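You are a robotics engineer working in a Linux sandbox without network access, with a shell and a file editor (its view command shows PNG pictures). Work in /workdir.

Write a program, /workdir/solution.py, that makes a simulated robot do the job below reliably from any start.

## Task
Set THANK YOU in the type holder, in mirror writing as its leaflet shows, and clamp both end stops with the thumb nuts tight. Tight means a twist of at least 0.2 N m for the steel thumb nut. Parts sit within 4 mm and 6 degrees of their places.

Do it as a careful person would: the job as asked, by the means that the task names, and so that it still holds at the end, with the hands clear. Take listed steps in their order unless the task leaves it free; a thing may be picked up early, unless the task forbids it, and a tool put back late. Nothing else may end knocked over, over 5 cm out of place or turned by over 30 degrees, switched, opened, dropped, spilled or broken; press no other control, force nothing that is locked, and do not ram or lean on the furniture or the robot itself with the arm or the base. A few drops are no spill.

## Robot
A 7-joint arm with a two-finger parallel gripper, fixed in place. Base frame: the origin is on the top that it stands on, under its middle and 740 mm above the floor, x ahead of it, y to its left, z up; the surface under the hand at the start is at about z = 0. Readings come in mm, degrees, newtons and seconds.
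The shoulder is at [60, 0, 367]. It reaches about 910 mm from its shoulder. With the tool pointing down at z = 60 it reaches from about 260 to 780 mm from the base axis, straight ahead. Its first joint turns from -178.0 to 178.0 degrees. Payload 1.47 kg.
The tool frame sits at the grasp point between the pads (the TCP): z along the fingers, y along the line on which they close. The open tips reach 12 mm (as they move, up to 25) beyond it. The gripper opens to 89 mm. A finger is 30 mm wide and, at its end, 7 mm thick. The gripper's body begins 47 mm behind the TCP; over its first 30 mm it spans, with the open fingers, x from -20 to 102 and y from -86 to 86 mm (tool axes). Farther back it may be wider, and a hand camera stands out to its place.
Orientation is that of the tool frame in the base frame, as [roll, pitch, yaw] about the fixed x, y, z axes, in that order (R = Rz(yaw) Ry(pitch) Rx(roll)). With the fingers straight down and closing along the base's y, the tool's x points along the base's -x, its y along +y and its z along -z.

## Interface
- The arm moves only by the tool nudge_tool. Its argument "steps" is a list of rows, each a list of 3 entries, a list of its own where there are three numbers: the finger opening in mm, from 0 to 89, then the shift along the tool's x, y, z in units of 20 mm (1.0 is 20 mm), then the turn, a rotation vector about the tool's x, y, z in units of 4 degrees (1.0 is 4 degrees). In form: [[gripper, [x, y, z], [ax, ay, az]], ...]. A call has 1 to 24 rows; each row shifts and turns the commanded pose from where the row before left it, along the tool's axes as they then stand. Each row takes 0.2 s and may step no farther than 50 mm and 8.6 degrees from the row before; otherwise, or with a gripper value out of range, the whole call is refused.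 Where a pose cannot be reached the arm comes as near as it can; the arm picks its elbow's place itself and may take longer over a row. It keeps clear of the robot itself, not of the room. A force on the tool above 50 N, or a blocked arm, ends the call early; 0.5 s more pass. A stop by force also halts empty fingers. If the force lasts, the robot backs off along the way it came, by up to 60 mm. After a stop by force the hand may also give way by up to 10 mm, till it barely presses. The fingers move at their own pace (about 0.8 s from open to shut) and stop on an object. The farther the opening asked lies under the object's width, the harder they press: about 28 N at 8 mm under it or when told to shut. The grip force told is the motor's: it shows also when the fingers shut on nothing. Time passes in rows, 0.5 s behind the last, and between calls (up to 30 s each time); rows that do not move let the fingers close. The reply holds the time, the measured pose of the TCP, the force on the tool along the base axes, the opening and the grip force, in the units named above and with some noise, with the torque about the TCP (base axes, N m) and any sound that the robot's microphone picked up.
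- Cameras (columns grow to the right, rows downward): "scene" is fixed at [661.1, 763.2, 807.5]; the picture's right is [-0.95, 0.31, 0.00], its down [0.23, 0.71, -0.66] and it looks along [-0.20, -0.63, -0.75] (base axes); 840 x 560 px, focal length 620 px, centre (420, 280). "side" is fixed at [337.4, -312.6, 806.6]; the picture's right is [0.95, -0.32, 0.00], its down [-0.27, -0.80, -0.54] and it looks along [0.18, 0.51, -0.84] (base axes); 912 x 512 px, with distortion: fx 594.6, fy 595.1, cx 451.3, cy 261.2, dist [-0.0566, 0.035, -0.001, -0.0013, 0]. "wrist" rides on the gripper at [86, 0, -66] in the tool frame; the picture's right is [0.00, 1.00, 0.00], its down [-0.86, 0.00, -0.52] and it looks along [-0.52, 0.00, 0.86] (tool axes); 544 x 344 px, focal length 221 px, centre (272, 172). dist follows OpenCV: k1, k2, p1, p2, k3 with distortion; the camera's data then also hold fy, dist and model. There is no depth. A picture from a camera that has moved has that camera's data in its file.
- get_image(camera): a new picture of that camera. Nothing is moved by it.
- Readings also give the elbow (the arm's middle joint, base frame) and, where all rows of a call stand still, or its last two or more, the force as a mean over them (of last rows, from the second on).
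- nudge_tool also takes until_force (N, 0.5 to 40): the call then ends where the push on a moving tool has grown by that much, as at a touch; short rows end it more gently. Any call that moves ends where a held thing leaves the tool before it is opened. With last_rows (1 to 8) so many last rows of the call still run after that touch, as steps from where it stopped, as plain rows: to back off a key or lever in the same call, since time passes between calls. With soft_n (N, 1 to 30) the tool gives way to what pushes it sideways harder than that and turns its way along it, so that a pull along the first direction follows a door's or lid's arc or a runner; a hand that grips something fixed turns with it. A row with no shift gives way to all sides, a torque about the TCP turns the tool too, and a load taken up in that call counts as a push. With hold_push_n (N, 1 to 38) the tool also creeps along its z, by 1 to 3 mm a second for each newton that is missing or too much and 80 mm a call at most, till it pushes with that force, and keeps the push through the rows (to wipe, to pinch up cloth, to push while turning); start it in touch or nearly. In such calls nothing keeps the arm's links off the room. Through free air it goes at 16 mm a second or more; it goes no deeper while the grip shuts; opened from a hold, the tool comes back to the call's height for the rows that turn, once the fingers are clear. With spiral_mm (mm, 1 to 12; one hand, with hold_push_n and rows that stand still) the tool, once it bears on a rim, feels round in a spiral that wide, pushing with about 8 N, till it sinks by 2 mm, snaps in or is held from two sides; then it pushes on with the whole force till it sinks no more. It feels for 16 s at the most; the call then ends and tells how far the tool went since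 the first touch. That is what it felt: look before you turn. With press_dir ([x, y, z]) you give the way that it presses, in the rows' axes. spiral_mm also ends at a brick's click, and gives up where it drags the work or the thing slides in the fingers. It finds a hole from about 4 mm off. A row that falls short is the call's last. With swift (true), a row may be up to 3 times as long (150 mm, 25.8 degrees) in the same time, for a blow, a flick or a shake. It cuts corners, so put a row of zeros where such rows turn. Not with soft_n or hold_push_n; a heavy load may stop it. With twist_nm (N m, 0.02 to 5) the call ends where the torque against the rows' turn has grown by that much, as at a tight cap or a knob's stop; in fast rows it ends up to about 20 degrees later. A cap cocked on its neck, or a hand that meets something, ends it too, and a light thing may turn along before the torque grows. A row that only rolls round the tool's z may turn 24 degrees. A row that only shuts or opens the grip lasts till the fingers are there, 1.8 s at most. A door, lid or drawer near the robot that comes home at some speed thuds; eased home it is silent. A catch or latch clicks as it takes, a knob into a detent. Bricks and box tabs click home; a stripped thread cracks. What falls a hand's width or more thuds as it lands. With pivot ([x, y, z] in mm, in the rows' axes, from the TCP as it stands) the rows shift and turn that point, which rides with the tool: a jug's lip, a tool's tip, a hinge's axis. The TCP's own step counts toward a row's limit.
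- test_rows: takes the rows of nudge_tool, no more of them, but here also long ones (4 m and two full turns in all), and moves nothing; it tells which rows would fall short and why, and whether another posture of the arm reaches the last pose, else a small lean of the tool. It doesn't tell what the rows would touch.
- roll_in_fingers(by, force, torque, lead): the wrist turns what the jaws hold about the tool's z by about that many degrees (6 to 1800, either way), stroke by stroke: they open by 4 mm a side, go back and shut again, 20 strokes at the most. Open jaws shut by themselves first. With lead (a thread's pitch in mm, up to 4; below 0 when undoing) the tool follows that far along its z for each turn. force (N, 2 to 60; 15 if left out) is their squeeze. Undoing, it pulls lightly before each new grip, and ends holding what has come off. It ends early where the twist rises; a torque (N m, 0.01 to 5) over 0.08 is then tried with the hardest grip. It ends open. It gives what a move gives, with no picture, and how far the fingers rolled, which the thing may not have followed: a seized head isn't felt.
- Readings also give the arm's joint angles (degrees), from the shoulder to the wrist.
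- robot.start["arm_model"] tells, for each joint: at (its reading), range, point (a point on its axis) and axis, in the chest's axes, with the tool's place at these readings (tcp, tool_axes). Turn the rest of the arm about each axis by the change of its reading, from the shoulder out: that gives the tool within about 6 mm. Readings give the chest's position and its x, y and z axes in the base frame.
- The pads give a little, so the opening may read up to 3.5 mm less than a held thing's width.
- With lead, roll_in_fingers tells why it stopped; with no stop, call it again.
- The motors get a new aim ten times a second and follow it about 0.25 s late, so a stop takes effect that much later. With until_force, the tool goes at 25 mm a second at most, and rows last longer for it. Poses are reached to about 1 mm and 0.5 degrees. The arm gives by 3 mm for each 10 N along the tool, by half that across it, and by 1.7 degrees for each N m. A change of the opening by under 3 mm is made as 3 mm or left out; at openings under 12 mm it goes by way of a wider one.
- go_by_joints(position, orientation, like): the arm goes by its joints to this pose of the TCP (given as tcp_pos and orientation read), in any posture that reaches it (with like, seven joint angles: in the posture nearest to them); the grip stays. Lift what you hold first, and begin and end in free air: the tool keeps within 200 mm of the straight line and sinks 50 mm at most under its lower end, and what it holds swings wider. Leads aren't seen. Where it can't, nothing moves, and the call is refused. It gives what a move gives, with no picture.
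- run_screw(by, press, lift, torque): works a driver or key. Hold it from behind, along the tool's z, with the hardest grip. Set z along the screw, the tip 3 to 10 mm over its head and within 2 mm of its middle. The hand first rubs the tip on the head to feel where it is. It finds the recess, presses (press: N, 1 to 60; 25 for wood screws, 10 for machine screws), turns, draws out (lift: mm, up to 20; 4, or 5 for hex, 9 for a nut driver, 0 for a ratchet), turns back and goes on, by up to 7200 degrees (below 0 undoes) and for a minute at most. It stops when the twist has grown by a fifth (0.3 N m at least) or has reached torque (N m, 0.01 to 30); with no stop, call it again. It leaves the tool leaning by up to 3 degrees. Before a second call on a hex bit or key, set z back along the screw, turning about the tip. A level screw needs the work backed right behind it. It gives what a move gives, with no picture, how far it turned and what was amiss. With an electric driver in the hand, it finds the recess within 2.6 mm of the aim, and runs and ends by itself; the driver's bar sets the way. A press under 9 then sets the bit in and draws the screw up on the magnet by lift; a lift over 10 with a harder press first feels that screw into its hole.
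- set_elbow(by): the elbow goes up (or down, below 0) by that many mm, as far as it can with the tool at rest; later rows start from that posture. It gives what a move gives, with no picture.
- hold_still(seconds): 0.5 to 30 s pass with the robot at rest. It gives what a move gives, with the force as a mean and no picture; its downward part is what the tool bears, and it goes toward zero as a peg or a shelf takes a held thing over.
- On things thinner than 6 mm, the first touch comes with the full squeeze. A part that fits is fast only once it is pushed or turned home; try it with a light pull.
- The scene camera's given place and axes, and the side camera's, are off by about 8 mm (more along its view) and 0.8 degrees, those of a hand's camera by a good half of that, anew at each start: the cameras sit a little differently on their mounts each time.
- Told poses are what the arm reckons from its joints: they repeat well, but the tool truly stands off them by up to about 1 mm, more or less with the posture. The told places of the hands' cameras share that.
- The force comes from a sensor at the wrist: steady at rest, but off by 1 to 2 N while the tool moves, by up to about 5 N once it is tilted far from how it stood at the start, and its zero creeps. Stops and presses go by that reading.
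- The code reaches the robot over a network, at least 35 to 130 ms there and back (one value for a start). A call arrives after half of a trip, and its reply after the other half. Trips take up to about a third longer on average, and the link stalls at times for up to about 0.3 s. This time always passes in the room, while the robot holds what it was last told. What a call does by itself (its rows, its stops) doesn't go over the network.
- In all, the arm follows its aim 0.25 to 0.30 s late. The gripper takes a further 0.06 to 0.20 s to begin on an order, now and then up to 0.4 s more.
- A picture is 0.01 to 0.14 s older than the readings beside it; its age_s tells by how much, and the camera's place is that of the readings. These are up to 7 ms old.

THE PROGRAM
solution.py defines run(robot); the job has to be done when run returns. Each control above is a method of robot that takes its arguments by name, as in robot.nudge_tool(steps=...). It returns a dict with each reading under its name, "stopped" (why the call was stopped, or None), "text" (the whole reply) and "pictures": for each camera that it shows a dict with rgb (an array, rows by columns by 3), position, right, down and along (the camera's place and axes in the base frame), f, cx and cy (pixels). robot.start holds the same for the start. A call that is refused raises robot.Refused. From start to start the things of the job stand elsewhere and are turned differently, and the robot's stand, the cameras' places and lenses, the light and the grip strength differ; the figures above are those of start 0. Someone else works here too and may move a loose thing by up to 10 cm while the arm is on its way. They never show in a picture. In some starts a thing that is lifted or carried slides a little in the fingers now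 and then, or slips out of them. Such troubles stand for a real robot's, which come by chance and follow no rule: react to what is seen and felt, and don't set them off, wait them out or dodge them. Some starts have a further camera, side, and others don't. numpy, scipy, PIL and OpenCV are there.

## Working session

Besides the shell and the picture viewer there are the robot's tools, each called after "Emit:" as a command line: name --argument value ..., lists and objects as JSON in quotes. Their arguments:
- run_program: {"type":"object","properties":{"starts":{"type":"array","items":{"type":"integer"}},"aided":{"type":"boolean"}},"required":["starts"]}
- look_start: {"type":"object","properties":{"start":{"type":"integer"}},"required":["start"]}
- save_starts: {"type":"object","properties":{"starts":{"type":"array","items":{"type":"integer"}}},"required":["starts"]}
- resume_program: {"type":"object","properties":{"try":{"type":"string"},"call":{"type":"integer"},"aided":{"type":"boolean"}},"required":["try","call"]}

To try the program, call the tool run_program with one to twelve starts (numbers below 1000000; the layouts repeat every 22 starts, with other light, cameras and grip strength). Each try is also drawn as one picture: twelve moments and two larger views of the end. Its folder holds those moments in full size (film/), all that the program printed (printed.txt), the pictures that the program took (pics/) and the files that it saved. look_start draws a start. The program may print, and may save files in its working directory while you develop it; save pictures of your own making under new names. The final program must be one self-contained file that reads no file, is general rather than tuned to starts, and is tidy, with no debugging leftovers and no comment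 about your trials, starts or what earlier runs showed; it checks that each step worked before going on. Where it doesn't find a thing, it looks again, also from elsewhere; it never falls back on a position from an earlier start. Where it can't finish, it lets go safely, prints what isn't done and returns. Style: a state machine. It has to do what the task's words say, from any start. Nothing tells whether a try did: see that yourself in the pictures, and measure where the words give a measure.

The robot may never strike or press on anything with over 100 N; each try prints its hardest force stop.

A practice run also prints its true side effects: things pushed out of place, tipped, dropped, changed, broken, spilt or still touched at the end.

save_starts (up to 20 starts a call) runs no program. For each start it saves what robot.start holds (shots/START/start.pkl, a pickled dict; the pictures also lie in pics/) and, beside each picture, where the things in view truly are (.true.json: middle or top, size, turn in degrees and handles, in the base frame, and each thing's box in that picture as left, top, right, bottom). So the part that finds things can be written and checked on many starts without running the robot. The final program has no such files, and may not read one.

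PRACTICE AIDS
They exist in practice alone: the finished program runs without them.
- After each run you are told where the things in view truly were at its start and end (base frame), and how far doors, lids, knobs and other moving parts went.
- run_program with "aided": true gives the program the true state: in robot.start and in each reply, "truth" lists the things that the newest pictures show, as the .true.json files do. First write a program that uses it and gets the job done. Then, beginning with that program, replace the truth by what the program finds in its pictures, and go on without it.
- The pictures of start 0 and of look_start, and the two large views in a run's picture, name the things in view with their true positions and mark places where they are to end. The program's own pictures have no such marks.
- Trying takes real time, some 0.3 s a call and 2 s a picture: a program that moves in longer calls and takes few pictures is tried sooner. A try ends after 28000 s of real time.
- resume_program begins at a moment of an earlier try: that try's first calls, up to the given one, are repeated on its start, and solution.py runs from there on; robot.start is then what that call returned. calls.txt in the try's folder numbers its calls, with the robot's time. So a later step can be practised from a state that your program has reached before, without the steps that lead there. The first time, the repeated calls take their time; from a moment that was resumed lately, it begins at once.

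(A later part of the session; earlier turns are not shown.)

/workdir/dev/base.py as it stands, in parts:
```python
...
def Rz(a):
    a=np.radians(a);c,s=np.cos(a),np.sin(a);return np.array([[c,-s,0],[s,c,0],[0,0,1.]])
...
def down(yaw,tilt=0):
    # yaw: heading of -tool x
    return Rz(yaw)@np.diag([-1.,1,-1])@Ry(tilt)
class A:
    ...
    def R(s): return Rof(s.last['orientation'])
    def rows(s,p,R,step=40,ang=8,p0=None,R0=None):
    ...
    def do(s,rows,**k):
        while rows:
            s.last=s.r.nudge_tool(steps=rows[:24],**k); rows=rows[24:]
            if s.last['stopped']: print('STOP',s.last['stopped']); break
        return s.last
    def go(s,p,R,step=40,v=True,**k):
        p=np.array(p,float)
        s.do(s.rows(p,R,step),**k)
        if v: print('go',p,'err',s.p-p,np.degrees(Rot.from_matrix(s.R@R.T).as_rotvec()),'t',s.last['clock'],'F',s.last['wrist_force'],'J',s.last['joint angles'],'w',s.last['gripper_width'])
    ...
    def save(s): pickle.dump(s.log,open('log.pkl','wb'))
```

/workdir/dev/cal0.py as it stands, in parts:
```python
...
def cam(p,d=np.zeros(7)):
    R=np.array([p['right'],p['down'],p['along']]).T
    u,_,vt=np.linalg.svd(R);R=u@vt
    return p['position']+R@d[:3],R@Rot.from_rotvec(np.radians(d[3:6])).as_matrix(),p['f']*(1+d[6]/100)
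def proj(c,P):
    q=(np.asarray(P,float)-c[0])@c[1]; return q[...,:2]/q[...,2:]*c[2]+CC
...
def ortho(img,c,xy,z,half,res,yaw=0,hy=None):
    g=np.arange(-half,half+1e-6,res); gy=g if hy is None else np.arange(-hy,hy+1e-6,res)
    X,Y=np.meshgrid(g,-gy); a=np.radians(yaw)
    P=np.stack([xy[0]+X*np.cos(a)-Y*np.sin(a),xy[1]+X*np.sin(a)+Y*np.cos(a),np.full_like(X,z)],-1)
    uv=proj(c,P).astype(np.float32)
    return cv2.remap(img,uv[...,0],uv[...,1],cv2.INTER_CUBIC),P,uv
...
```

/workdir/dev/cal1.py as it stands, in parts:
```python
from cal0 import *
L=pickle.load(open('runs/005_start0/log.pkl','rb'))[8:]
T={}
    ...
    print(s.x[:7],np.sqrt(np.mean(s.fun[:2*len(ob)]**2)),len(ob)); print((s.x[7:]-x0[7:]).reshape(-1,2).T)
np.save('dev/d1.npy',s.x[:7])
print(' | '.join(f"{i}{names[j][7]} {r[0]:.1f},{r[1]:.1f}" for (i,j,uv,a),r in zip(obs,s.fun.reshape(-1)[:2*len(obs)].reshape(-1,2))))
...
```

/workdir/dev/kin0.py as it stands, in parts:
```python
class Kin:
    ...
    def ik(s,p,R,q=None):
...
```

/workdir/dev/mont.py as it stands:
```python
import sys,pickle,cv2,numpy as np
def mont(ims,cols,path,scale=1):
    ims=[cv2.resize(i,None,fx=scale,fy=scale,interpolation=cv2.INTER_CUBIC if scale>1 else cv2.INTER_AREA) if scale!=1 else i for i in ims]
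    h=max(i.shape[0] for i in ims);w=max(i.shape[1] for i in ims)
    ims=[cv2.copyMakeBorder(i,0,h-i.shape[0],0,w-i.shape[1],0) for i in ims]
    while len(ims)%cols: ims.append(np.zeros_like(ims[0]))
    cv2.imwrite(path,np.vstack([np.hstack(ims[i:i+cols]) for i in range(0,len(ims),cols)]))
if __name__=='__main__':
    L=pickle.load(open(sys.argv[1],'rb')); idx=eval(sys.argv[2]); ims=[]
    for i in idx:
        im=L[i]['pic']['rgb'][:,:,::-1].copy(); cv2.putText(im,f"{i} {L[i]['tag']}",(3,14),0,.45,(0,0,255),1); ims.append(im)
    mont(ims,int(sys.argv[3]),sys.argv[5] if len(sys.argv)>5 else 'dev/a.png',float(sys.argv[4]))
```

View /workdir/dev/a.png

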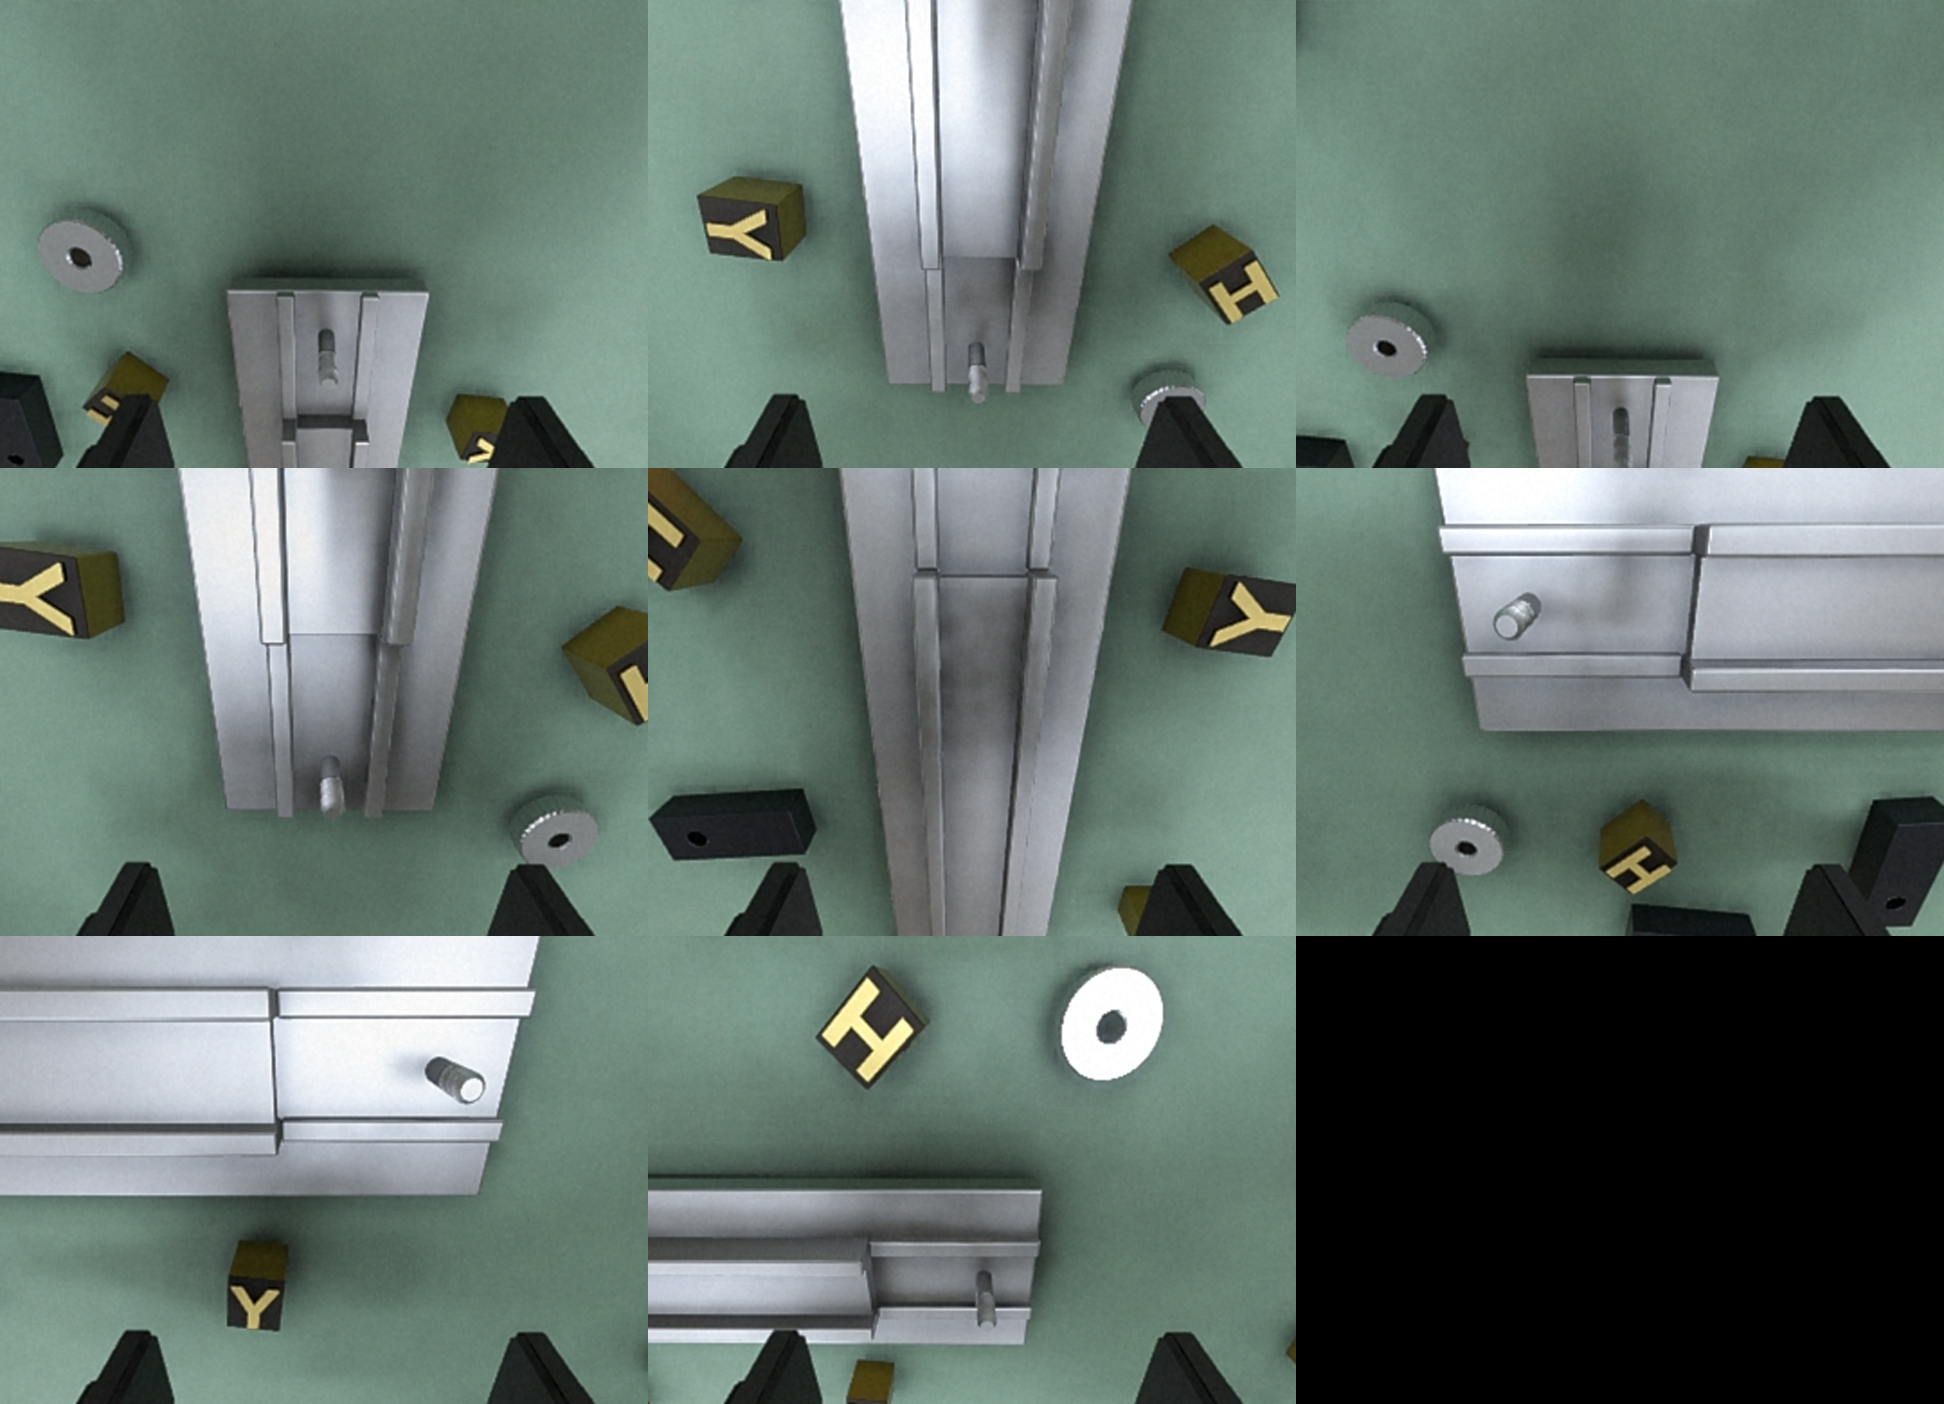

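```bash
cd /workdir; cat > dev/t2.py <<'EOF'
from cal0 import *
from mont import mont
from base import Rz
from scipy.ndimage import map_coordinates as mc
L=pickle.load(open('runs/005_start0/log.pkl','rb'))[8:]
d=np.load('dev/d1.npy')
C=np.array([488.4,148.8,0]);R=Rz(45)
def section(kind,rng,A,Z):
    acc=np.zeros((len(Z),len(A)));n=acc*0+1e-6
    for e in L[7:]:
        c=cam(e['pic'],d); g=e['pic']['rgb'].astype(np.float32).mean(2)
        aa,zz,tt=np.meshgrid(A,Z,rng)
        P=np.stack([tt,aa,zz],-1) if kind=='yz' else np.stack([aa,tt,zz],-1)
        Pw=P@R.T+C; uv=proj(c,Pw); dep=(Pw-c[0])@c[1][:,2]
        ok=(uv[...,0]>2)&(uv[...,0]<541)&(uv[...,1]>2)&(uv[...,1]<215)&(dep>20)&(dep<190)
        if ok.mean()<.2: continue
        gx=cv2.Sobel(g,-1,1,0,ksize=1);gy=cv2.Sobel(g,-1,0,1,ksize=1)
        t=uv[:,:,-1]-uv[:,:,0]; t/=np.linalg.norm(t,axis=-1,keepdims=True)
        s=(mc(gx,[uv[...,1],uv[...,0]],order=1)*t[...,1:]-mc(gy,[uv[...,1],uv[...,0]],order=1)*t[...,:1])
        k=ok.mean(-1)>.7
        acc+=k*np.minimum(abs((s*ok).sum(-1)/np.maximum(1,ok.sum(-1))),30)**.7; n+=k
    o=acc/n; o=np.clip(o/o.max()*255,0,255).astype(np.uint8)
    o=cv2.cvtColor(cv2.resize(o,None,fx=2,fy=2),cv2.COLOR_GRAY2BGR)
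    for a in A[::50]:
        x=int((a-A[0])*20+1);cv2.line(o,(x,0),(x,12),(0,0,255),1);cv2.putText(o,f'{a:.0f}',(x,24),0,.45,(0,255,255))
        for z in Z[::50]: cv2.circle(o,(x,int((Z[0]-z)*20+1)),1,(0,0,255),-1)
    for z in Z[::50]: cv2.putText(o,f'{z:.0f}',(0,int((Z[0]-z)*20+5)),0,.45,(0,255,255))
    return o
Z=np.arange(25,3,-.1)
ims=[section('yz',np.linspace(-70,-30,10),np.arange(-40,40,.1),Z),section('yz',np.r_[np.linspace(-105,-85,10)],np.arange(-40,40,.1),Z),
 np.hstack([section('xz',np.linspace(-8,8,8),np.arange(-90,-70,.1),Z),section('xz',np.linspace(-8,8,8),np.arange(70,90,.1),Z),section('xz',np.linspace(20,30,8),np.arange(-140,-120,.1),Z),section('xz',np.linspace(20,30,8),np.arange(120,140,.1),Z)])]
mont(ims,1,'dev/a.png')
EOF
python3 dev/t2.py
```

```text
(no output)
```

View /workdir/dev/a.png

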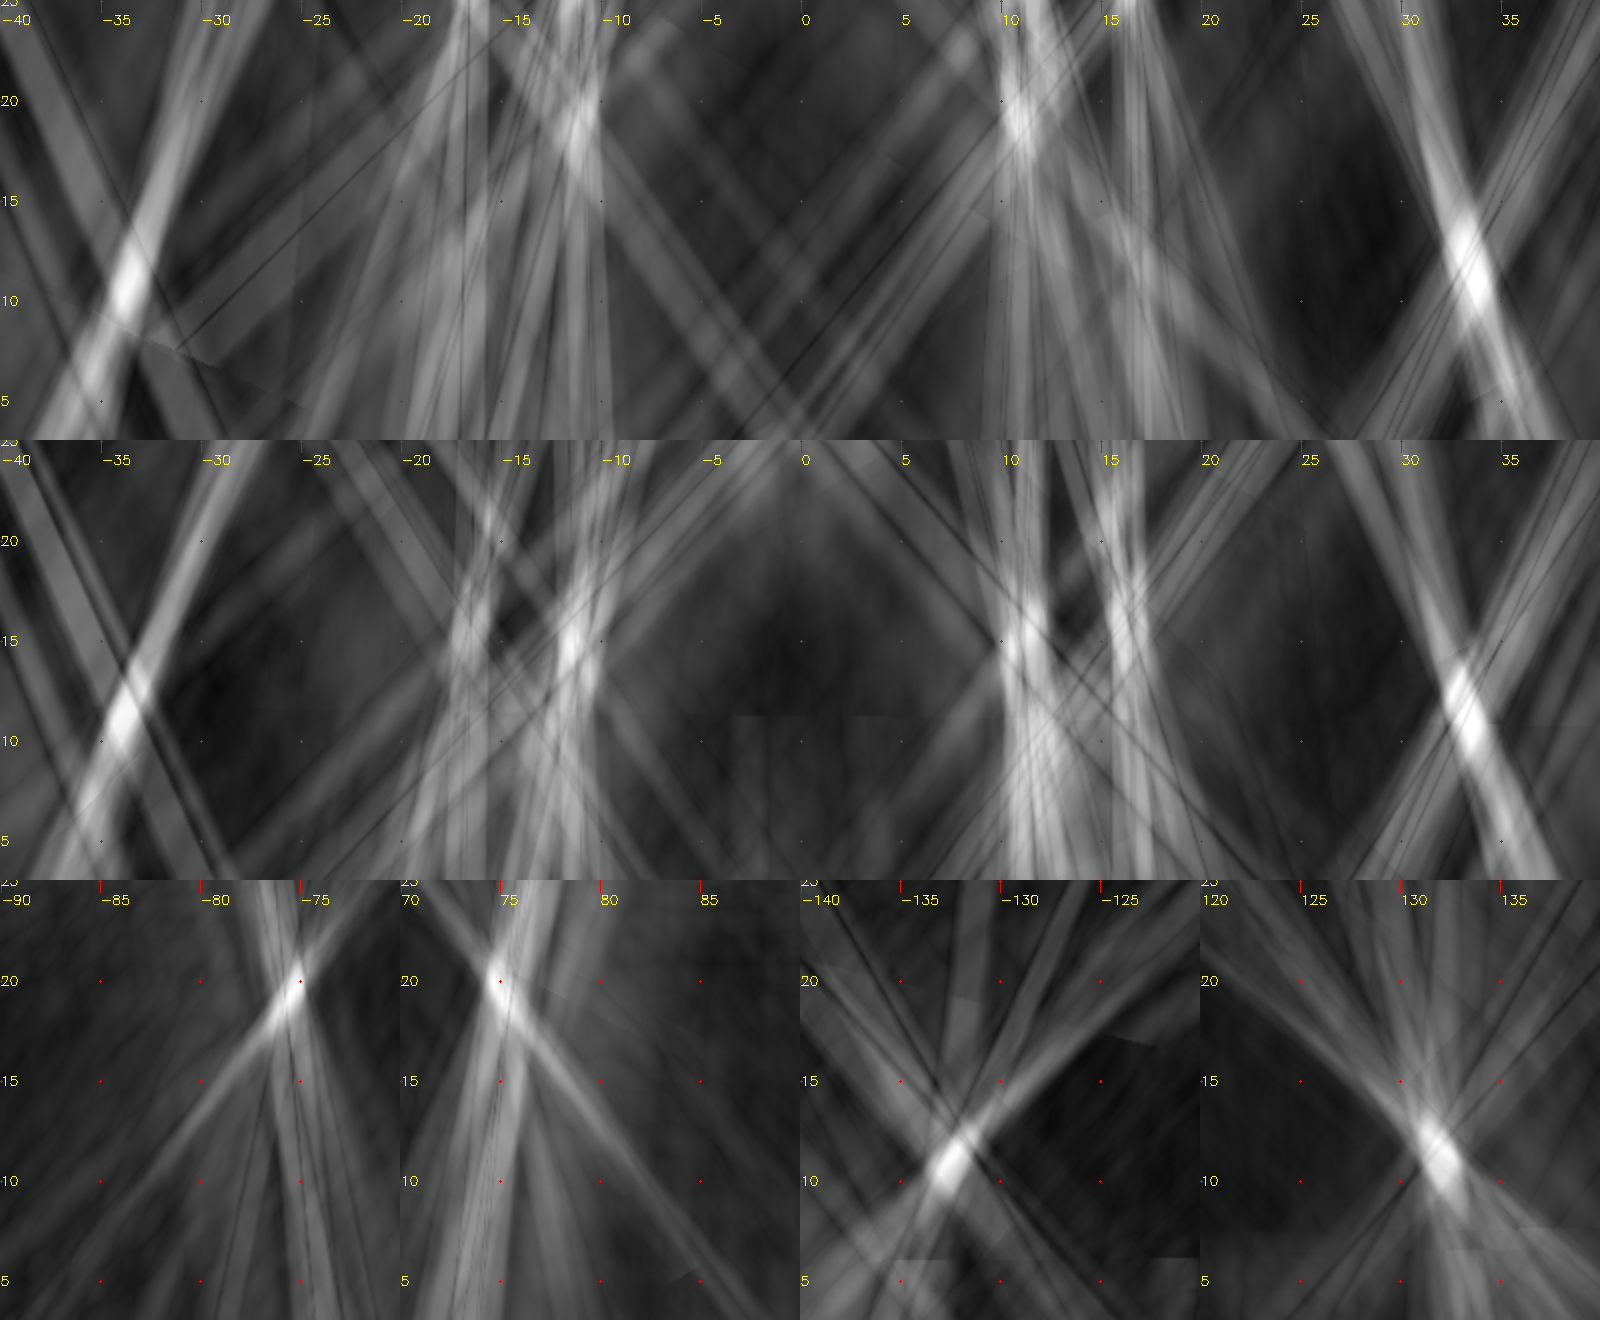

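```bash
cd /workdir; python3 - <<'EOF'
src=open('dev/t2.py').read().split("Z=np.arange(25,3")[0]
import sys; sys.path.insert(0,'dev')
exec(src)
Z=np.arange(35,13,-.1)
a=section('yz',np.r_[np.linspace(-70,-30,10)],np.arange(-20,20,.1),Z); b=section('yz',np.r_[np.linspace(30,70,10)],np.arange(-20,20,.1),Z)
def grid(o,half,res,step=2):
    n=o.shape[0]
    for k in np.arange(-int(half//step)*step,half,step):
        for j in np.arange(-int(half//step)*step,half,step):
            cv2.circle(o,(int(round((k+half)/res)),int(round((j+half)/res))),2 if k==0 and j==0 else 1,(0,0,255),-1)
    return o
ims=[]
for i,x in ((27,-114),(30,-114),(28,114),(31,114)):
    e=L[i]; c=cam(e['pic'],d)
    o=ortho(e['pic']['rgb'][:,:,::-1].copy(),c,(C+R@[x,0,0])[:2],37,10,.05,45)[0][:400,:400]; ims.append(grid(o.copy(),10,.05))
r2=np.hstack(ims); ims=[]
L0=pickle.load(open('runs/004_start0/log.pkl','rb'))
for i,xy,yaw in ((21,(560,92),-41),(20,(539,12),38)):
    e=L0[i]; c=cam(e['pic'],d)
    o=ortho(e['pic']['rgb'][:,:,::-1].copy(),c,xy,15,32,.08,yaw)[0][:800,:800]; o=(255*(o/255)**.5).astype(np.uint8); ims.append(grid(o.copy(),32,.08)[200:600])
cv2.imwrite('dev/a.png',np.vstack([np.hstack([a,b]),r2,np.hstack(ims)]))
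EOF
```

```text
(no output)
```

View /workdir/dev/a.png

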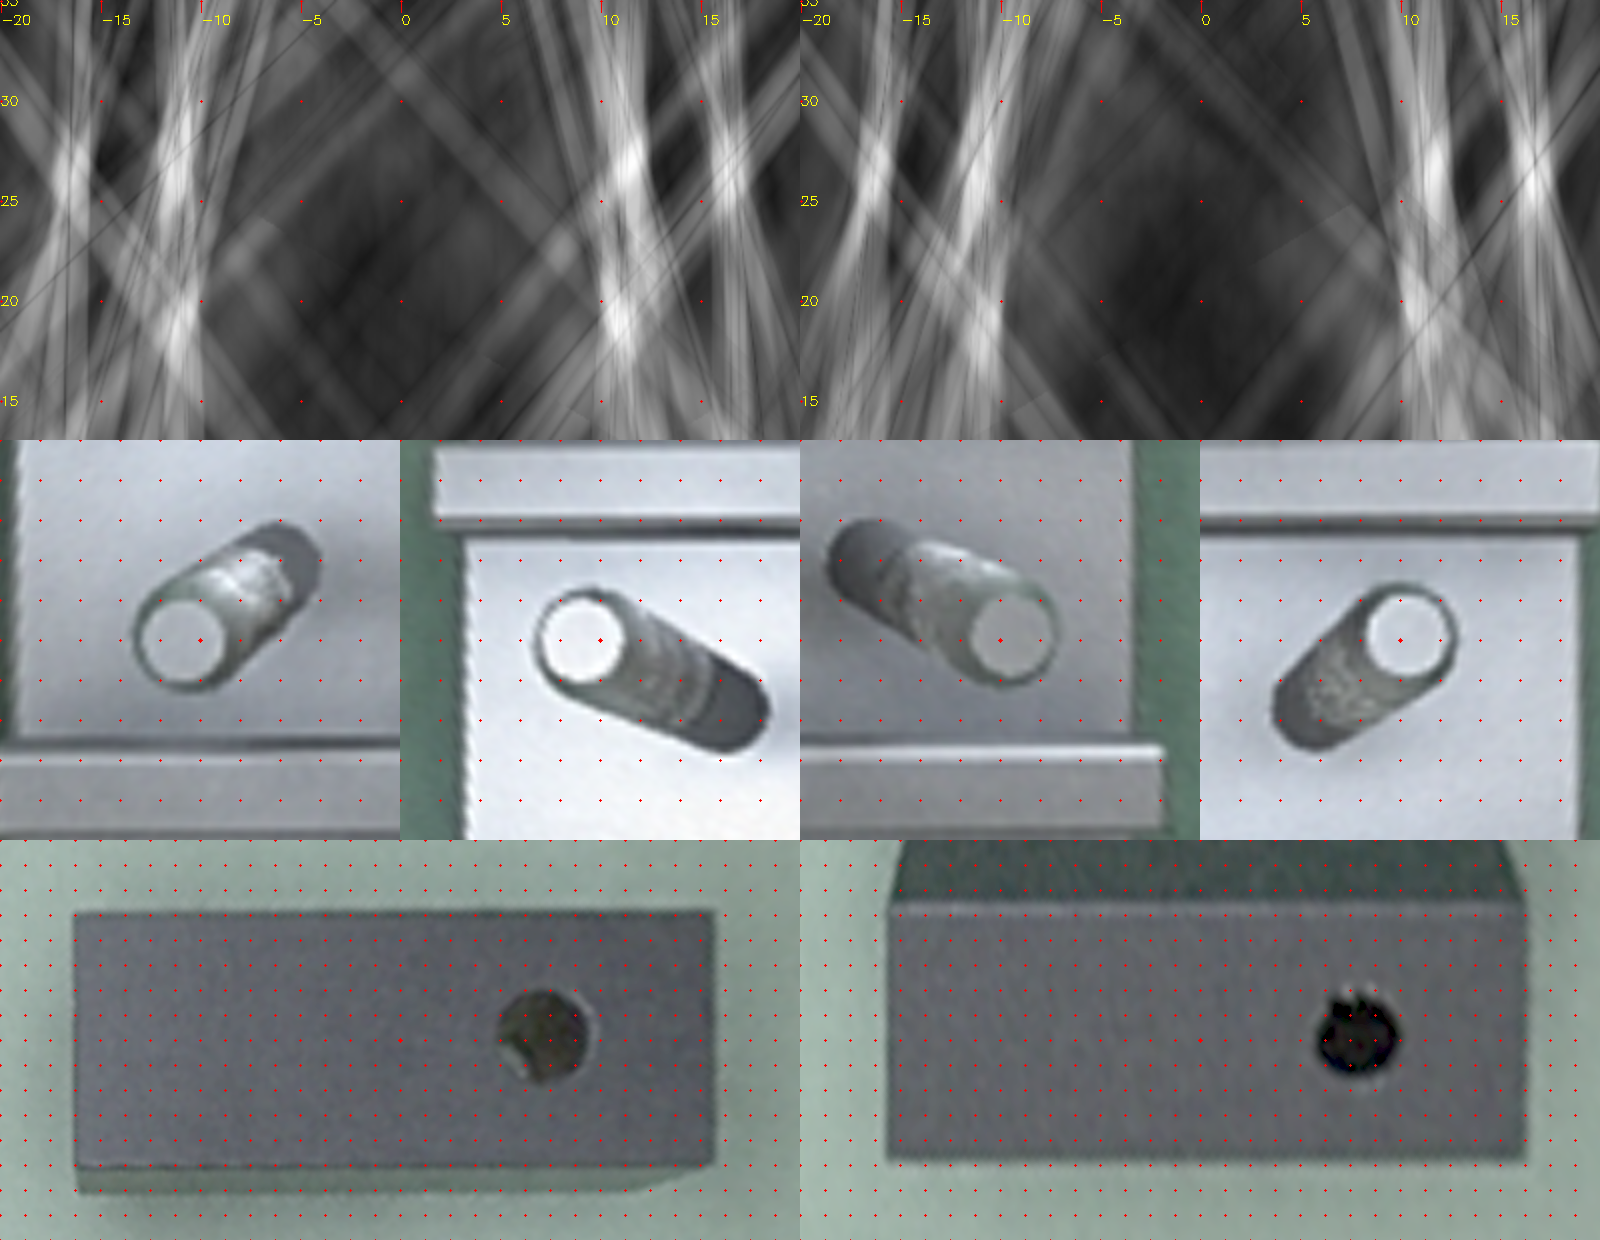

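```bash
cd /workdir; cat dev/base.py dev/kin0.py > solution.py; cat >> solution.py <<'EOF'
def run(robot):
    a=A(robot); K=Kin(robot.start)
    def gj(p,R):
        p=np.array(p,float); q=K.ik(p,R)
        a.last=robot.go_by_joints(position=p.tolist(),orientation=Rot.from_matrix(R).as_euler('xyz',degrees=True).tolist(),like=q.tolist())
    def snap(tag,cam='wrist'):
        d=a.snap(tag,cam); d['st']={k:v for k,v in a.last.items() if k not in('pictures','truth')}
    def err(p,R): return np.r_[a.p-p,np.degrees(Rot.from_matrix(a.R@R.T).as_rotvec())]
    def fine(p,R,n=3):
        p=np.array(p,float)
        for i in range(n):
            a.do(a.rows(p,R)+[[a.grip,[0,0,0],[0,0,0]]]); print('   fine',err(p,R))
    def grip(g):
        a.grip=g; a.do([[g,[0,0,0],[0,0,0]]]); print('grip',g,a.last['gripper_width'],a.last['grasp_force'],a.last['wrist_force'],a.last['ft_torque'])
    def short(): print('  ',a.last['stopped'],a.p,a.last['orientation'],a.last['wrist_force'],a.last['ft_torque'],a.last['clock'],{k:v for k,v in a.last.items() if 'sound' in k})
    def tr(n):
        r=robot.get_image(camera='scene'); print([(t['name'],t['centre'],t['yaw'],t['tilt']) for t in r['truth'] if any(k in t['name'] for k in n)])
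    c=np.array([488.4,148.8,0.]);u=Rz(45)[:,0]; v=Rz(45)[:,1]; Z=np.array([0,0,1.])
    # U
    R=down(225); p=np.array([473.8,245.45,0])+7.5*u
    grip(40); gj(p+70*Z,R); print(err(p+70*Z,R)); fine(p+70*Z,R); snap('above')
    fine(p+35*Z,R,2); snap('at'); grip(0); snap('gripped'); a.go(p+90*Z,R); snap('lifted')
    p=c+(66.5+7.5)*u
    gj(p+90*Z,R); fine(p+66*Z,R); snap('over')
    a.do([[0,[0,0,.05],[0,0,0]]]*16,until_force=3); short(); snap('in')
    grip(30); snap('open'); a.go(p+90*Z,R); snap('up'); tr(['holder',' u '])
    # stop
    R=down(139); p=np.array([559.6,92.2,0]); grip(40); gj(p+70*Z,R); fine(p+60*Z,R,1); fine(p+31.5*Z,R,2); grip(0); snap('stop gripped'); a.go(p+90*Z,R)
    R=down(225); p=c+102.7*u; gj(p+90*Z,R); fine(p+72*Z,R,2); snap('stop over')
    a.do([[0,[0,0,.075],[0,0,0]]]*24,until_force=4); short(); snap('stop in')
    grip(32); a.go(p+90*Z,R); snap('up'); tr(['holder','stop'])
    # nut
    R=down(180); p=np.array([635,235,0]); grip(45); gj(p+70*Z,R); fine(p+60*Z,R,1); snap('nut'); fine(p+29*Z,R,2); grip(0); grip(45); R=down(270); gj(p+29*Z,R); fine(p+29*Z,R,2); grip(0); snap('nut gripped'); a.go(p+90*Z,R)
    R=down(225); p=c+114.7*u; gj(p+90*Z,R); fine(p+70*Z,R,2); snap('nut over')
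    a.do([[0,[0,0,.025],[0,0,0]]]*24,until_force=3); short(); snap('nut in')
    a.last=robot.nudge_tool(steps=[[0,[0,0,0],[0,0,0]]]*6,hold_push_n=5); short()
    for k in range(6):
        a.last=robot.roll_in_fingers(by=900,force=15,torque=.3,lead=1.0); print(a.last['text']); snap('roll'); tr(['holder','nut'])
        if 'twist' in a.last['text'] : break
    a.grip=45; a.go(p+90*Z,a.R); snap('end')
    a.save()
EOF
```

```text
(no output)
```

Emit:
run_program --starts '[0]' --aided true

```text
start 0: the program ran to its end; ended at 104 s after 84 calls; force stops 0; side effects: none; picture: runs/006_start0/film.png
truly, at the start (base frame, mm): type holder middle [488.0, 149.0, 19.0], turned -135.0 degrees; letter t type middle [531.0, 395.0, 12.0], turned -9.0 degrees; letter h type middle [483.0, 33.0, 12.0], turned -2.0 degrees; letter a type middle [734.0, 136.0, 12.0], turned -179.0 degrees; letter n type middle [380.0, -83.0, 12.0], turned -70.0 degrees; letter k type middle [759.0, 396.0, 12.0], turned 148.0 degrees; brass space middle [468.0, -121.0, 10.0], turned -105.0 degrees; letter y type middle [394.0, 149.0, 12.0], turned -142.0 degrees; letter o type middle [246.0, 58.0, 12.0], turned 156.0 degrees; letter u type middle [473.0, 246.0, 12.0], turned 45.0 degrees; black end stop middle [560.0, 92.0, 8.0], turned -41.0 degrees; black end stop middle [539.0, 12.0, 8.0], turned 38.0 degrees; steel thumb nut middle [635.0, 235.0, 7.0], turned 177.0 degrees; steel thumb nut middle [441.0, -9.0, 7.0], turned 17.0 degrees; letter e type middle [696.0, 315.0, 12.0], turned -132.0 degrees
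truly, at the end (base frame, mm): 
ock: 92.8
tcp_pos: [569.2, 228.9, 62.9]
orientation: [179.7, -0.1, 15.0]
wrist_force: [-0.6, 0.0, -0.2]
mean force: [-0.53, -0.09, -0.26]
ft_torque: [0.0, -0.09, 0.0]
gripper_width: 0.0
grasp_force: 22.0
joint angles: [27.3, 40.8, -3.2, 106.4, 3.3, 32.9, 7.2]
elbow: [266.9, 104.0, 554.9]
chest position: [-0.1, -0.0, 367.1]
chest axes: [[1.0, 0.0, 0.0], [0.0, 1.0, 0.0], [0.0, 0.0, 1.0]]
fingers rolled: 0.0
strokes: 0
stopped: the jaws are shut, and hold nothing
[]
clock: 95.2
tcp_pos: [569.2, 228.9, 62.9]
orientation: [179.7, -0.1, 15.0]
wrist_force: [-0.5, -0.2, -0.2]
mean force: [-0.52, -0.09, -0.26]
ft_torque: [0.03, -0.09, 0.01]
gripper_width: 0.0
grasp_force: 23.0
joint angles: [27.3, 40.8, -3.2, 106.4, 3.3, 32.9, 7.2]
elbow: [266.9, 104.0, 554.9]
chest position: [-0.1, -0.0, 367.1]
chest axes: [[1.0, 0.0, 0.0], [0.0, 1.0, 0.0], [0.0, 0.0, 1.0]]
fingers rolled: 0.0
strokes: 0
stopped: the jaws are shut, and hold nothing
[]
clock: 97.6
tcp_pos: [569.1, 229.0, 62.9]
orientation: [179.7, -0.1, 15.0]
wrist_force: [-0.5, 0.0, -0.3]
mean force: [-0.5, -0.12, -0.2]
ft_torque: [0.0, -0.07, 0.0]
gripper_width: 0.0
grasp_force: 23.0
joint angles: [27.3, 40.8, -3.2, 106.4, 3.3, 32.9, 7.2]
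elbow: [266.9, 104.0, 554.9]
chest position: [-0.1, -0.0, 367.1]
chest axes: [[1.0, 0.0, 0.0], [0.0, 1.0, 0.0], [0.0, 0.0, 1.0]]
fingers rolled: 0.0
strokes: 0
stopped: the jaws are shut, and hold nothing
[]
clock: 99.9
tcp_pos: [569.1, 229.0, 62.9]
orientation: [179.7, -0.1, 15.0]
wrist_force: [-0.4, -0.1, -0.3]
mean force: [-0.52, -0.08, -0.24]
ft_torque: [0.01, -0.07, 0.01]
gripper_width: 0.0
grasp_force: 23.2
joint angles: [27.4, 40.8, -3.2, 106.4, 3.3, 32.9, 7.1]
elbow: [266.9, 104.0, 554.9]
chest position: [-0.1, -0.0, 367.1]
chest axes: [[1.0, 0.0, 0.0], [0.0, 1.0, 0.0], [0.0, 0.0, 1.0]]
fingers rolled: 0.0
strokes: 0
stopped: the jaws are shut, and hold nothing
[]
clock: 102.3
tcp_pos: [569.2, 228.9, 62.9]
orientation: [179.7, -0.1, 15.0]
wrist_force: [-0.7, 0.0, -0.2]
mean force: [-0.57, -0.07, -0.23]
ft_torque: [0.0, -0.11, 0.01]
gripper_width: 0.0
grasp_force: 22.5
joint angles: [27.3, 40.8, -3.2, 106.4, 3.3, 32.9, 7.2]
elbow: [266.9, 104.0, 554.9]
chest position: [-0.1, -0.0, 367.1]
chest axes: [[1.0, 0.0, 0.0], [0.0, 1.0, 0.0], [0.0, 0.0, 1.0]]
fingers rolled: 0.0
strokes: 0
stopped: the jaws are shut, and hold nothing
[]
go [569.51 229.91  90.  ] err [ 0.09 -0.01 -0.7 ] [ 0.   0.  -0.1] t 103.9 F [-0.6, -0.2, 0.0] J [27.5, 37.4, -3.4, 106.8, 3.1, 35.8, 7.5] w 45.2
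```

```bash
cd /workdir; head -c 5000 runs/006_start0/printed.txt | cut -c1-330; python3 dev/mont.py runs/006_start0/log.pkl "list(range(16))" 4 .85
```

```text
grip 40 40.5 0.0 [0.2, -0.1, 0.0] [0.01, 0.02, 0.0]
[ 0.3  -0.95 -0.1  -0.07  0.21  0.1 ]
   fine [-0.3   1.15 -0.1   0.07 -0.07  0.  ]
   fine [ 0.3   0.05 -0.2   0.07 -0.07  0.  ]
   fine [ 0.3   0.05 -0.2   0.07 -0.07  0.  ]
   fine [-0.4  -0.55  0.4   0.07 -0.07  0.  ]
   fine [-0.2   0.35  0.5  -0.42 -0.    0.  ]
grip 0 0.0 20.1 [-0.6, 0.0, -0.1] [0.0, -0.08, 0.0]
go [479.1  250.75  90.  ] err [-0.9  -0.55 -0.2 ] [ 0.28  0.14 -0.1 ] t 12.7 F [-0.3, 0.5, -0.1] J [29.6, 27.6, 1.2, 124.4, -0.4, 28.0, -13.9] w 0.0
   fine [-0.53  0.27 -0.7  -0.07 -0.35 -0.1 ]
   fine [ 0.87  0.07  0.7  -0.    0.14  0.4 ]
   fine [-0.33 -0.03 -0.7   0.    0.14 -0.1 ]
   None [540.4 201.2  49.9] [-179.9, 0.0, 44.9] [-0.1, 0.1, -0.1] [-0.02, -0.01, 0.02] 20.9 {}
grip 30 30.0 0.1 [-0.5, -0.7, 3.6] [0.0, -0.03, 0.01]
go [540.73 201.13  90.  ] err [-0.73  0.07 -2.2 ] [ 0.07  0.07 -0.1 ] t 23.3 F [-0.2, -0.2, -0.1] J [22.1, 32.2, 0.6, 116.5, -0.5, 31.4, -21.9] w 30.0
[('type holder', [488.0, 149.0, 19.0], -135.0, 0), ('letter u type', [400.0, 237.0, 12.0], 52.0, 0)]
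grip 40 40.0 0.0 [-0.2, -0.1, -0.1] [0.0, -0.03, 0.0]
   fine [ 1.5   0.2   0.9  -0.29  0.12 -0.  ]
   fine [-0.5   0.3  -0.1   0.22 -0.06 -0.1 ]
   fine [-0.5  -0.1  -0.5   0.22 -0.06 -0.  ]
grip 0 20.9 27.7 [-0.6, -0.3, 0.3] [-0.03, -0.07, -0.01]
go [559.6  92.2  90. ] err [-0.5 -0.3  0.2] [ 0.02 -0.28  0.  ] t 32.5 F [-0.2, -0.1, -1.2] J [11.2, 30.0, -0.8, 120.0, 0.7, 29.8, 51.0] w 20.9
   fine [ 0.48 -0.72  0.5  -0.    0.14  0.2 ]
   fine [-0.22  0.08  0.   -0.21 -0.35  0.2 ]
STOP stopped in row 13: the force on the tool changed by as much as was asked; the commanded pose now lies on the row's line, as far along as the tool got
   stopped in row 13: the force on the tool changed by as much as was asked; the commanded pose now lies on the row's line, as far along as the tool got [561.4 221.7  55.1] [179.6, -0.1, 45.2] [-0.5, -0.5, -0.1] [0.04, 0.0, -0.01] 40.2 {}
grip 32 31.6 0.0 [0.0, -0.3, -0.5] [0.03, 0.0, 0.0]
go [561.02 221.42  90.  ] err [-1.02 -0.12 -0.3 ] [ 0.14  0.14 -0.3 ] t 42.4 F [-0.1, -0.2, 0.0] J [22.8, 35.6, 1.0, 109.9, -0.7, 34.7, -20.5] w 31.6
[('type holder', [488.0, 149.0, 19.0], -135.0, 0), ('black end stop', [561.0, 221.0, 30.0], 45.0, 8), ('black end stop', [539.0, 12.0, 8.0], 38.0, 0)]
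grip 45 44.4 0.1 [0.1, -0.1, -0.1] [0.01, 0.01, 0.01]
   fine [-0.4 -0.6  0.2 -0.1 -0.3  0.3]
   fine [-0.4  0.   0.  -0.1 -0.1 -0.2]
   fine [-0.1  0.2  0.5 -0.1 -0.1  0.3]
grip 0 26.0 27.7 [-0.1, -0.1, -0.2] [-0.01, -0.01, 0.0]
grip 45 44.8 0.0 [-0.1, -0.2, -0.3] [0.04, -0.01, 0.01]
   fine [ 0.1  0.2  0.  -0.1  0.  -0.2]
   fine [-0.2 -0.9 -0.1 -0.1 -0.1  0.3]
grip 0 26.0 27.6 [-0.3, 0.0, -0.1] [-0.01, -0.01, 0.01]
go [635. 235.  90.] err [0.1 0.4 0.5] [ 0.4  0.1 -0.2] t 59.3 F [-0.1, 0.0, -0.7] J [20.3, 47.2, 2.4, 88.5, -1.9, 44.3, -66.5] w 26.0
   fine [ 0.09  0.39 -0.6  -0.07  0.07  0.1 ]
   fine [ 0.39  0.39 -0.2  -0.   -0.    0.1 ]
STOP stopped in row 14: the force on the tool changed by as much as was asked; the commanded pose now lies on the row's line, as far along as the tool got
   stopped in row 14: the force on the tool changed by as much as was asked; the commanded pose now lies on the row's line, as far along as the tool got [569.6 230.2  65.9] [180.0, 0.1, 45.1] [-0.1, -0.3, 0.0] [0.02, 0.0, 0.01] 67.4 {}
   None [570.1 230.4  65.8] [-180.0, 0.0, 44.9] [-1.4, -0.1, 3.9] [0.02, 0.02, 0.02] 69.4 {}
clock: 90.5
tcp_pos: [569.1, 229.0, 62.9]
orientation: [179.7, -0.1, 15.0]
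wrist_force: [-0.5, -0.1, -0.4]
mean force: [-0.53, -0.07, -0.26]
ft_torque: [0.02, -0.07, 0.0]
gripper_width: 0.0
grasp_force: 22.9
joint angles: [27.4, 40.8, -3.2, 106.4, 3.3, 32.9, 7.1]
elbow: [266.9, 104.0, 554.9]
chest position: [-0.1, -0.0, 367.1]
chest axes: [[1.0, 0.0, 0.0], [0.0, 1.0, 0.0], [0.0, 0.0, 1.0]]
fingers rolled: 210.0
strokes: 2
stopped: the grip shut on nothing
[]
clock: 92.8
tcp_pos: [569.2, 228.9, 62.9]
orientation: [179.7, -0.1, 15.0]
wrist_force: [-0.6, 0.0, -0.2]
mean force: [-0.53, -0.09, -0.26]
ft_torque: [0.0, -0.09, 0.0]
gripper_width: 0.0
grasp_force: 22.0
joint angles: [27.3, 40.8, -3.2, 106.4, 3.3, 32.9, 7.2]
elbow: [266.9, 104.0, 554.9]
chest position: [-0.1, -0.0, 367.1]
chest axes: [[1.0, 0.0, 0.0], [0.0, 1.0, 0.0], [0.0, 0.0, 1.0]]
fingers rolled: 0.0
strokes: 0
stopped: the jaws are shut, and hold nothing
[]
clock: 95.2
tcp_pos: [569.2, 228.9, 62.9]
orientation: [179.7, -0.1, 15.0]
wrist_force: [-0.5, -0.2, -0.2]
mean force: [-0.52, -0.09, -0.26]
ft_torque: [0.03, -0.09, 0.01]
gripper_width: 0.0
grasp_force: 23.0
joint angles: [27.3, 40.8, -3.2, 106.4, 3.3, 32.9, 7.2]
elbow: [266.9, 104.0, 554.9]
chest position: [-0.1, -0.0, 367.1]
chest axes: [[1.0, 0.0, 0.0], [0.0, 1.0, 0.0], [0.0, 0.0, 1.0]]
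fingers rolled: 0.0
strokes: 0
stopped: the jaws are shut, and hold nothing
[]
clock: 97.6
tcp_pos: [569.1, 229.0, 62.9]
orientation: [179.7, -0.1, 15.0]
wrist_force: [-0.5, 0.0, -0.3]
mean force: [-0.5, -0.12, -0.2]
ft_torque: [0.0, -0.07, 0.0]
gri
```

View /workdir/dev/a.png

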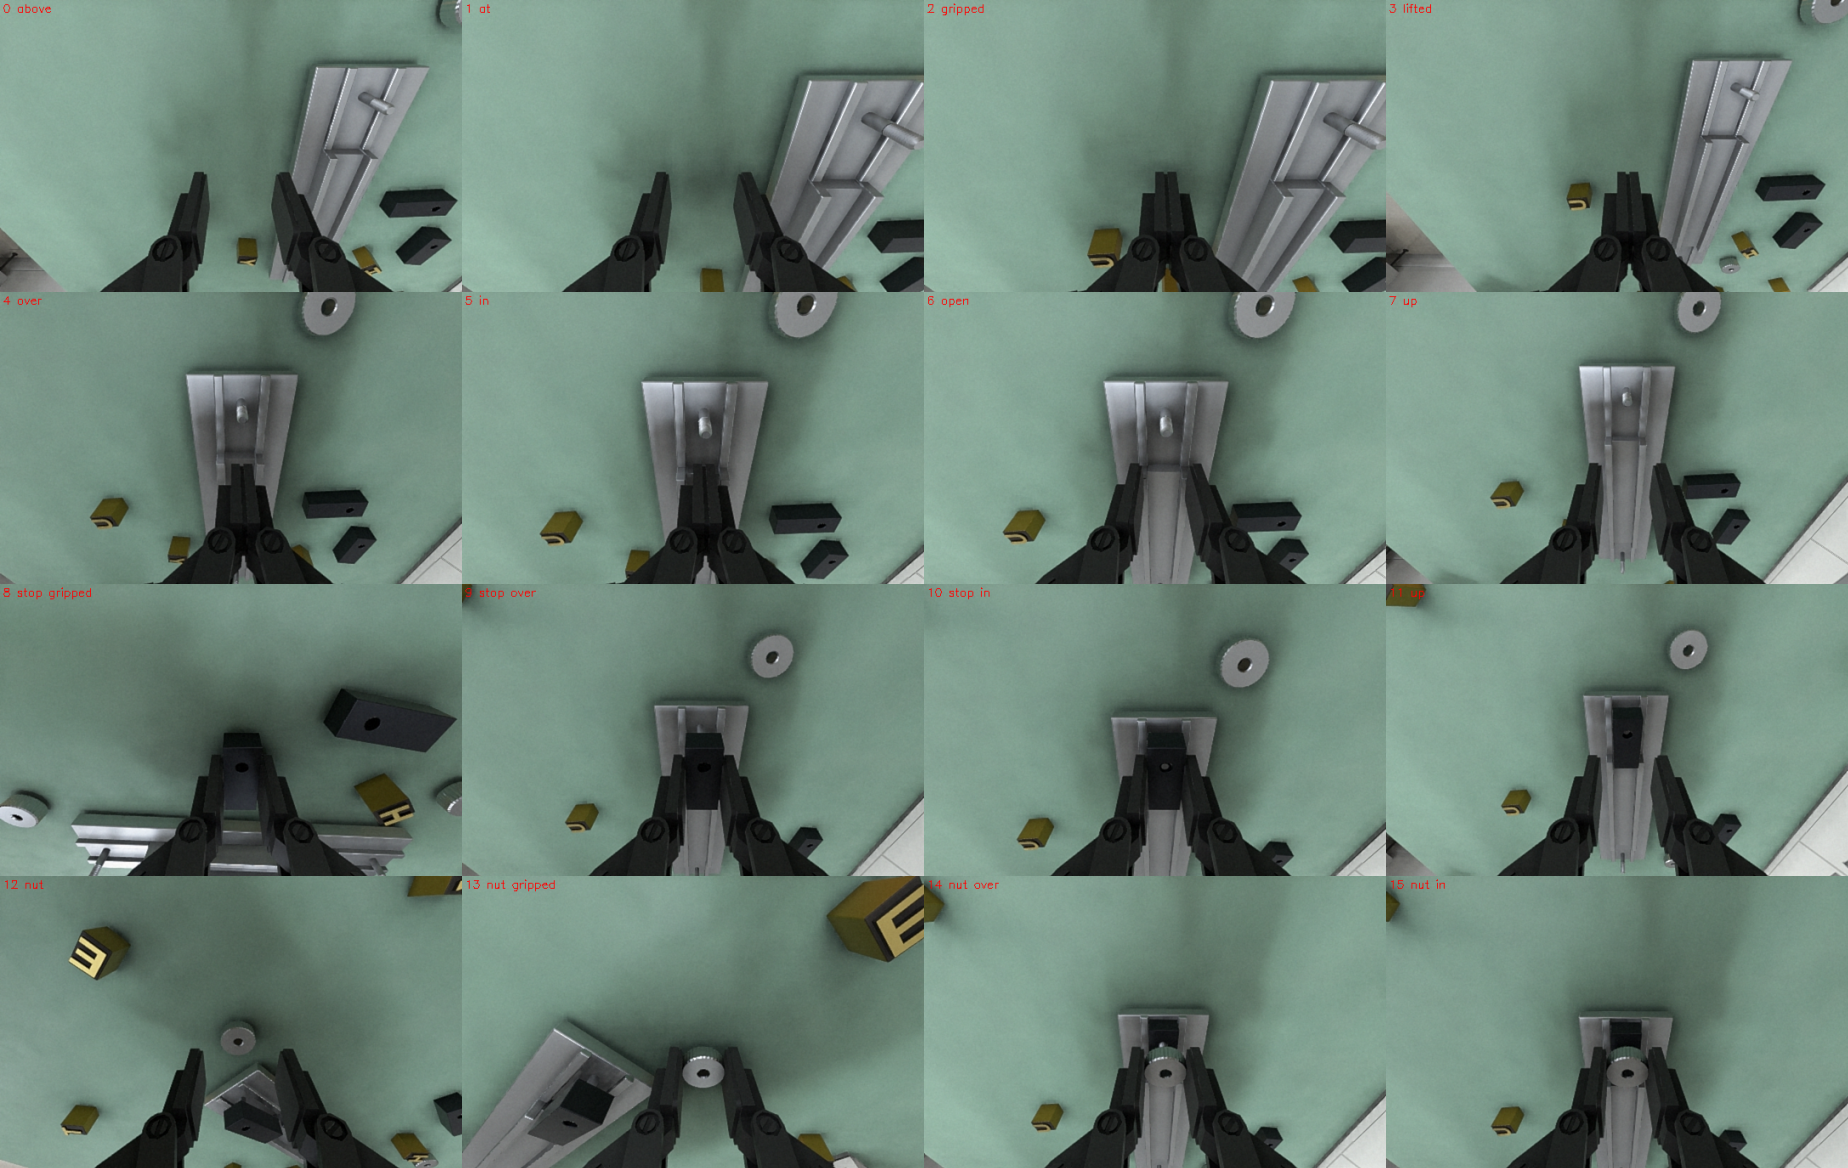

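```bash
cd /workdir; python3 - <<'EOF'
import pickle,sys,cv2,numpy as np
sys.path.insert(0,'dev')
from mont import mont
L=pickle.load(open('runs/006_start0/log.pkl','rb'))
ims=[(255*(L[i]['pic']['rgb'][110:290,200:370,::-1]/255)**.55).astype(np.uint8) for i in (8,9,10,11,13,15,16)]+[(255*(L[12]['pic']['rgb'][164:344,200:370,::-1]/255)**.55).astype(np.uint8)]
mont(ims,4,'dev/a.png',2.6)
EOF
cat dev/base.py dev/kin0.py > solution.py; cat >> solution.py <<'EOF'
def run(robot):
    a=A(robot); K=Kin(robot.start)
    def gj(p,R):
        p=np.array(p,float); q=K.ik(p,R)
        a.last=robot.go_by_joints(position=p.tolist(),orientation=Rot.from_matrix(R).as_euler('xyz',degrees=True).tolist(),like=q.tolist())
    def err(p,R): return np.r_[(a.p-p)@R,np.degrees(Rot.from_matrix(R.T@a.R).as_rotvec())]
    R=down(180); p=np.array([450,250,120.]); gj(p,R); print('gj',err(p,R))
    def step(d,n=1,z=0,**k):
        nonlocal p
        d=np.array(d,float); p=p+R@d
        a.last=robot.nudge_tool(steps=[[89,(d/20/n).tolist(),[0,0,0]]]*n+[[89,[0,0,0],[0,0,0]]]*z,**k); print(d,n,z,err(p,R),a.last['joint angles'])
    step([0,0,0]); step([0,0,0],3)
    for i in range(8): step([0,.15,0])
    for i in range(6): step([0,-.4,0])
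    for i in range(5): step([.7,0,0])
    for i in range(5): step([0,1.5,0])
    for i in range(5): step([0,0,3])
    for i in range(4): step([0,0,-10],10)
    for i in range(4): step([0,0,5],10,until_force=3)
    for i in range(4): step([0,20,0],1,3)
EOF
```

```text
(no output)
```

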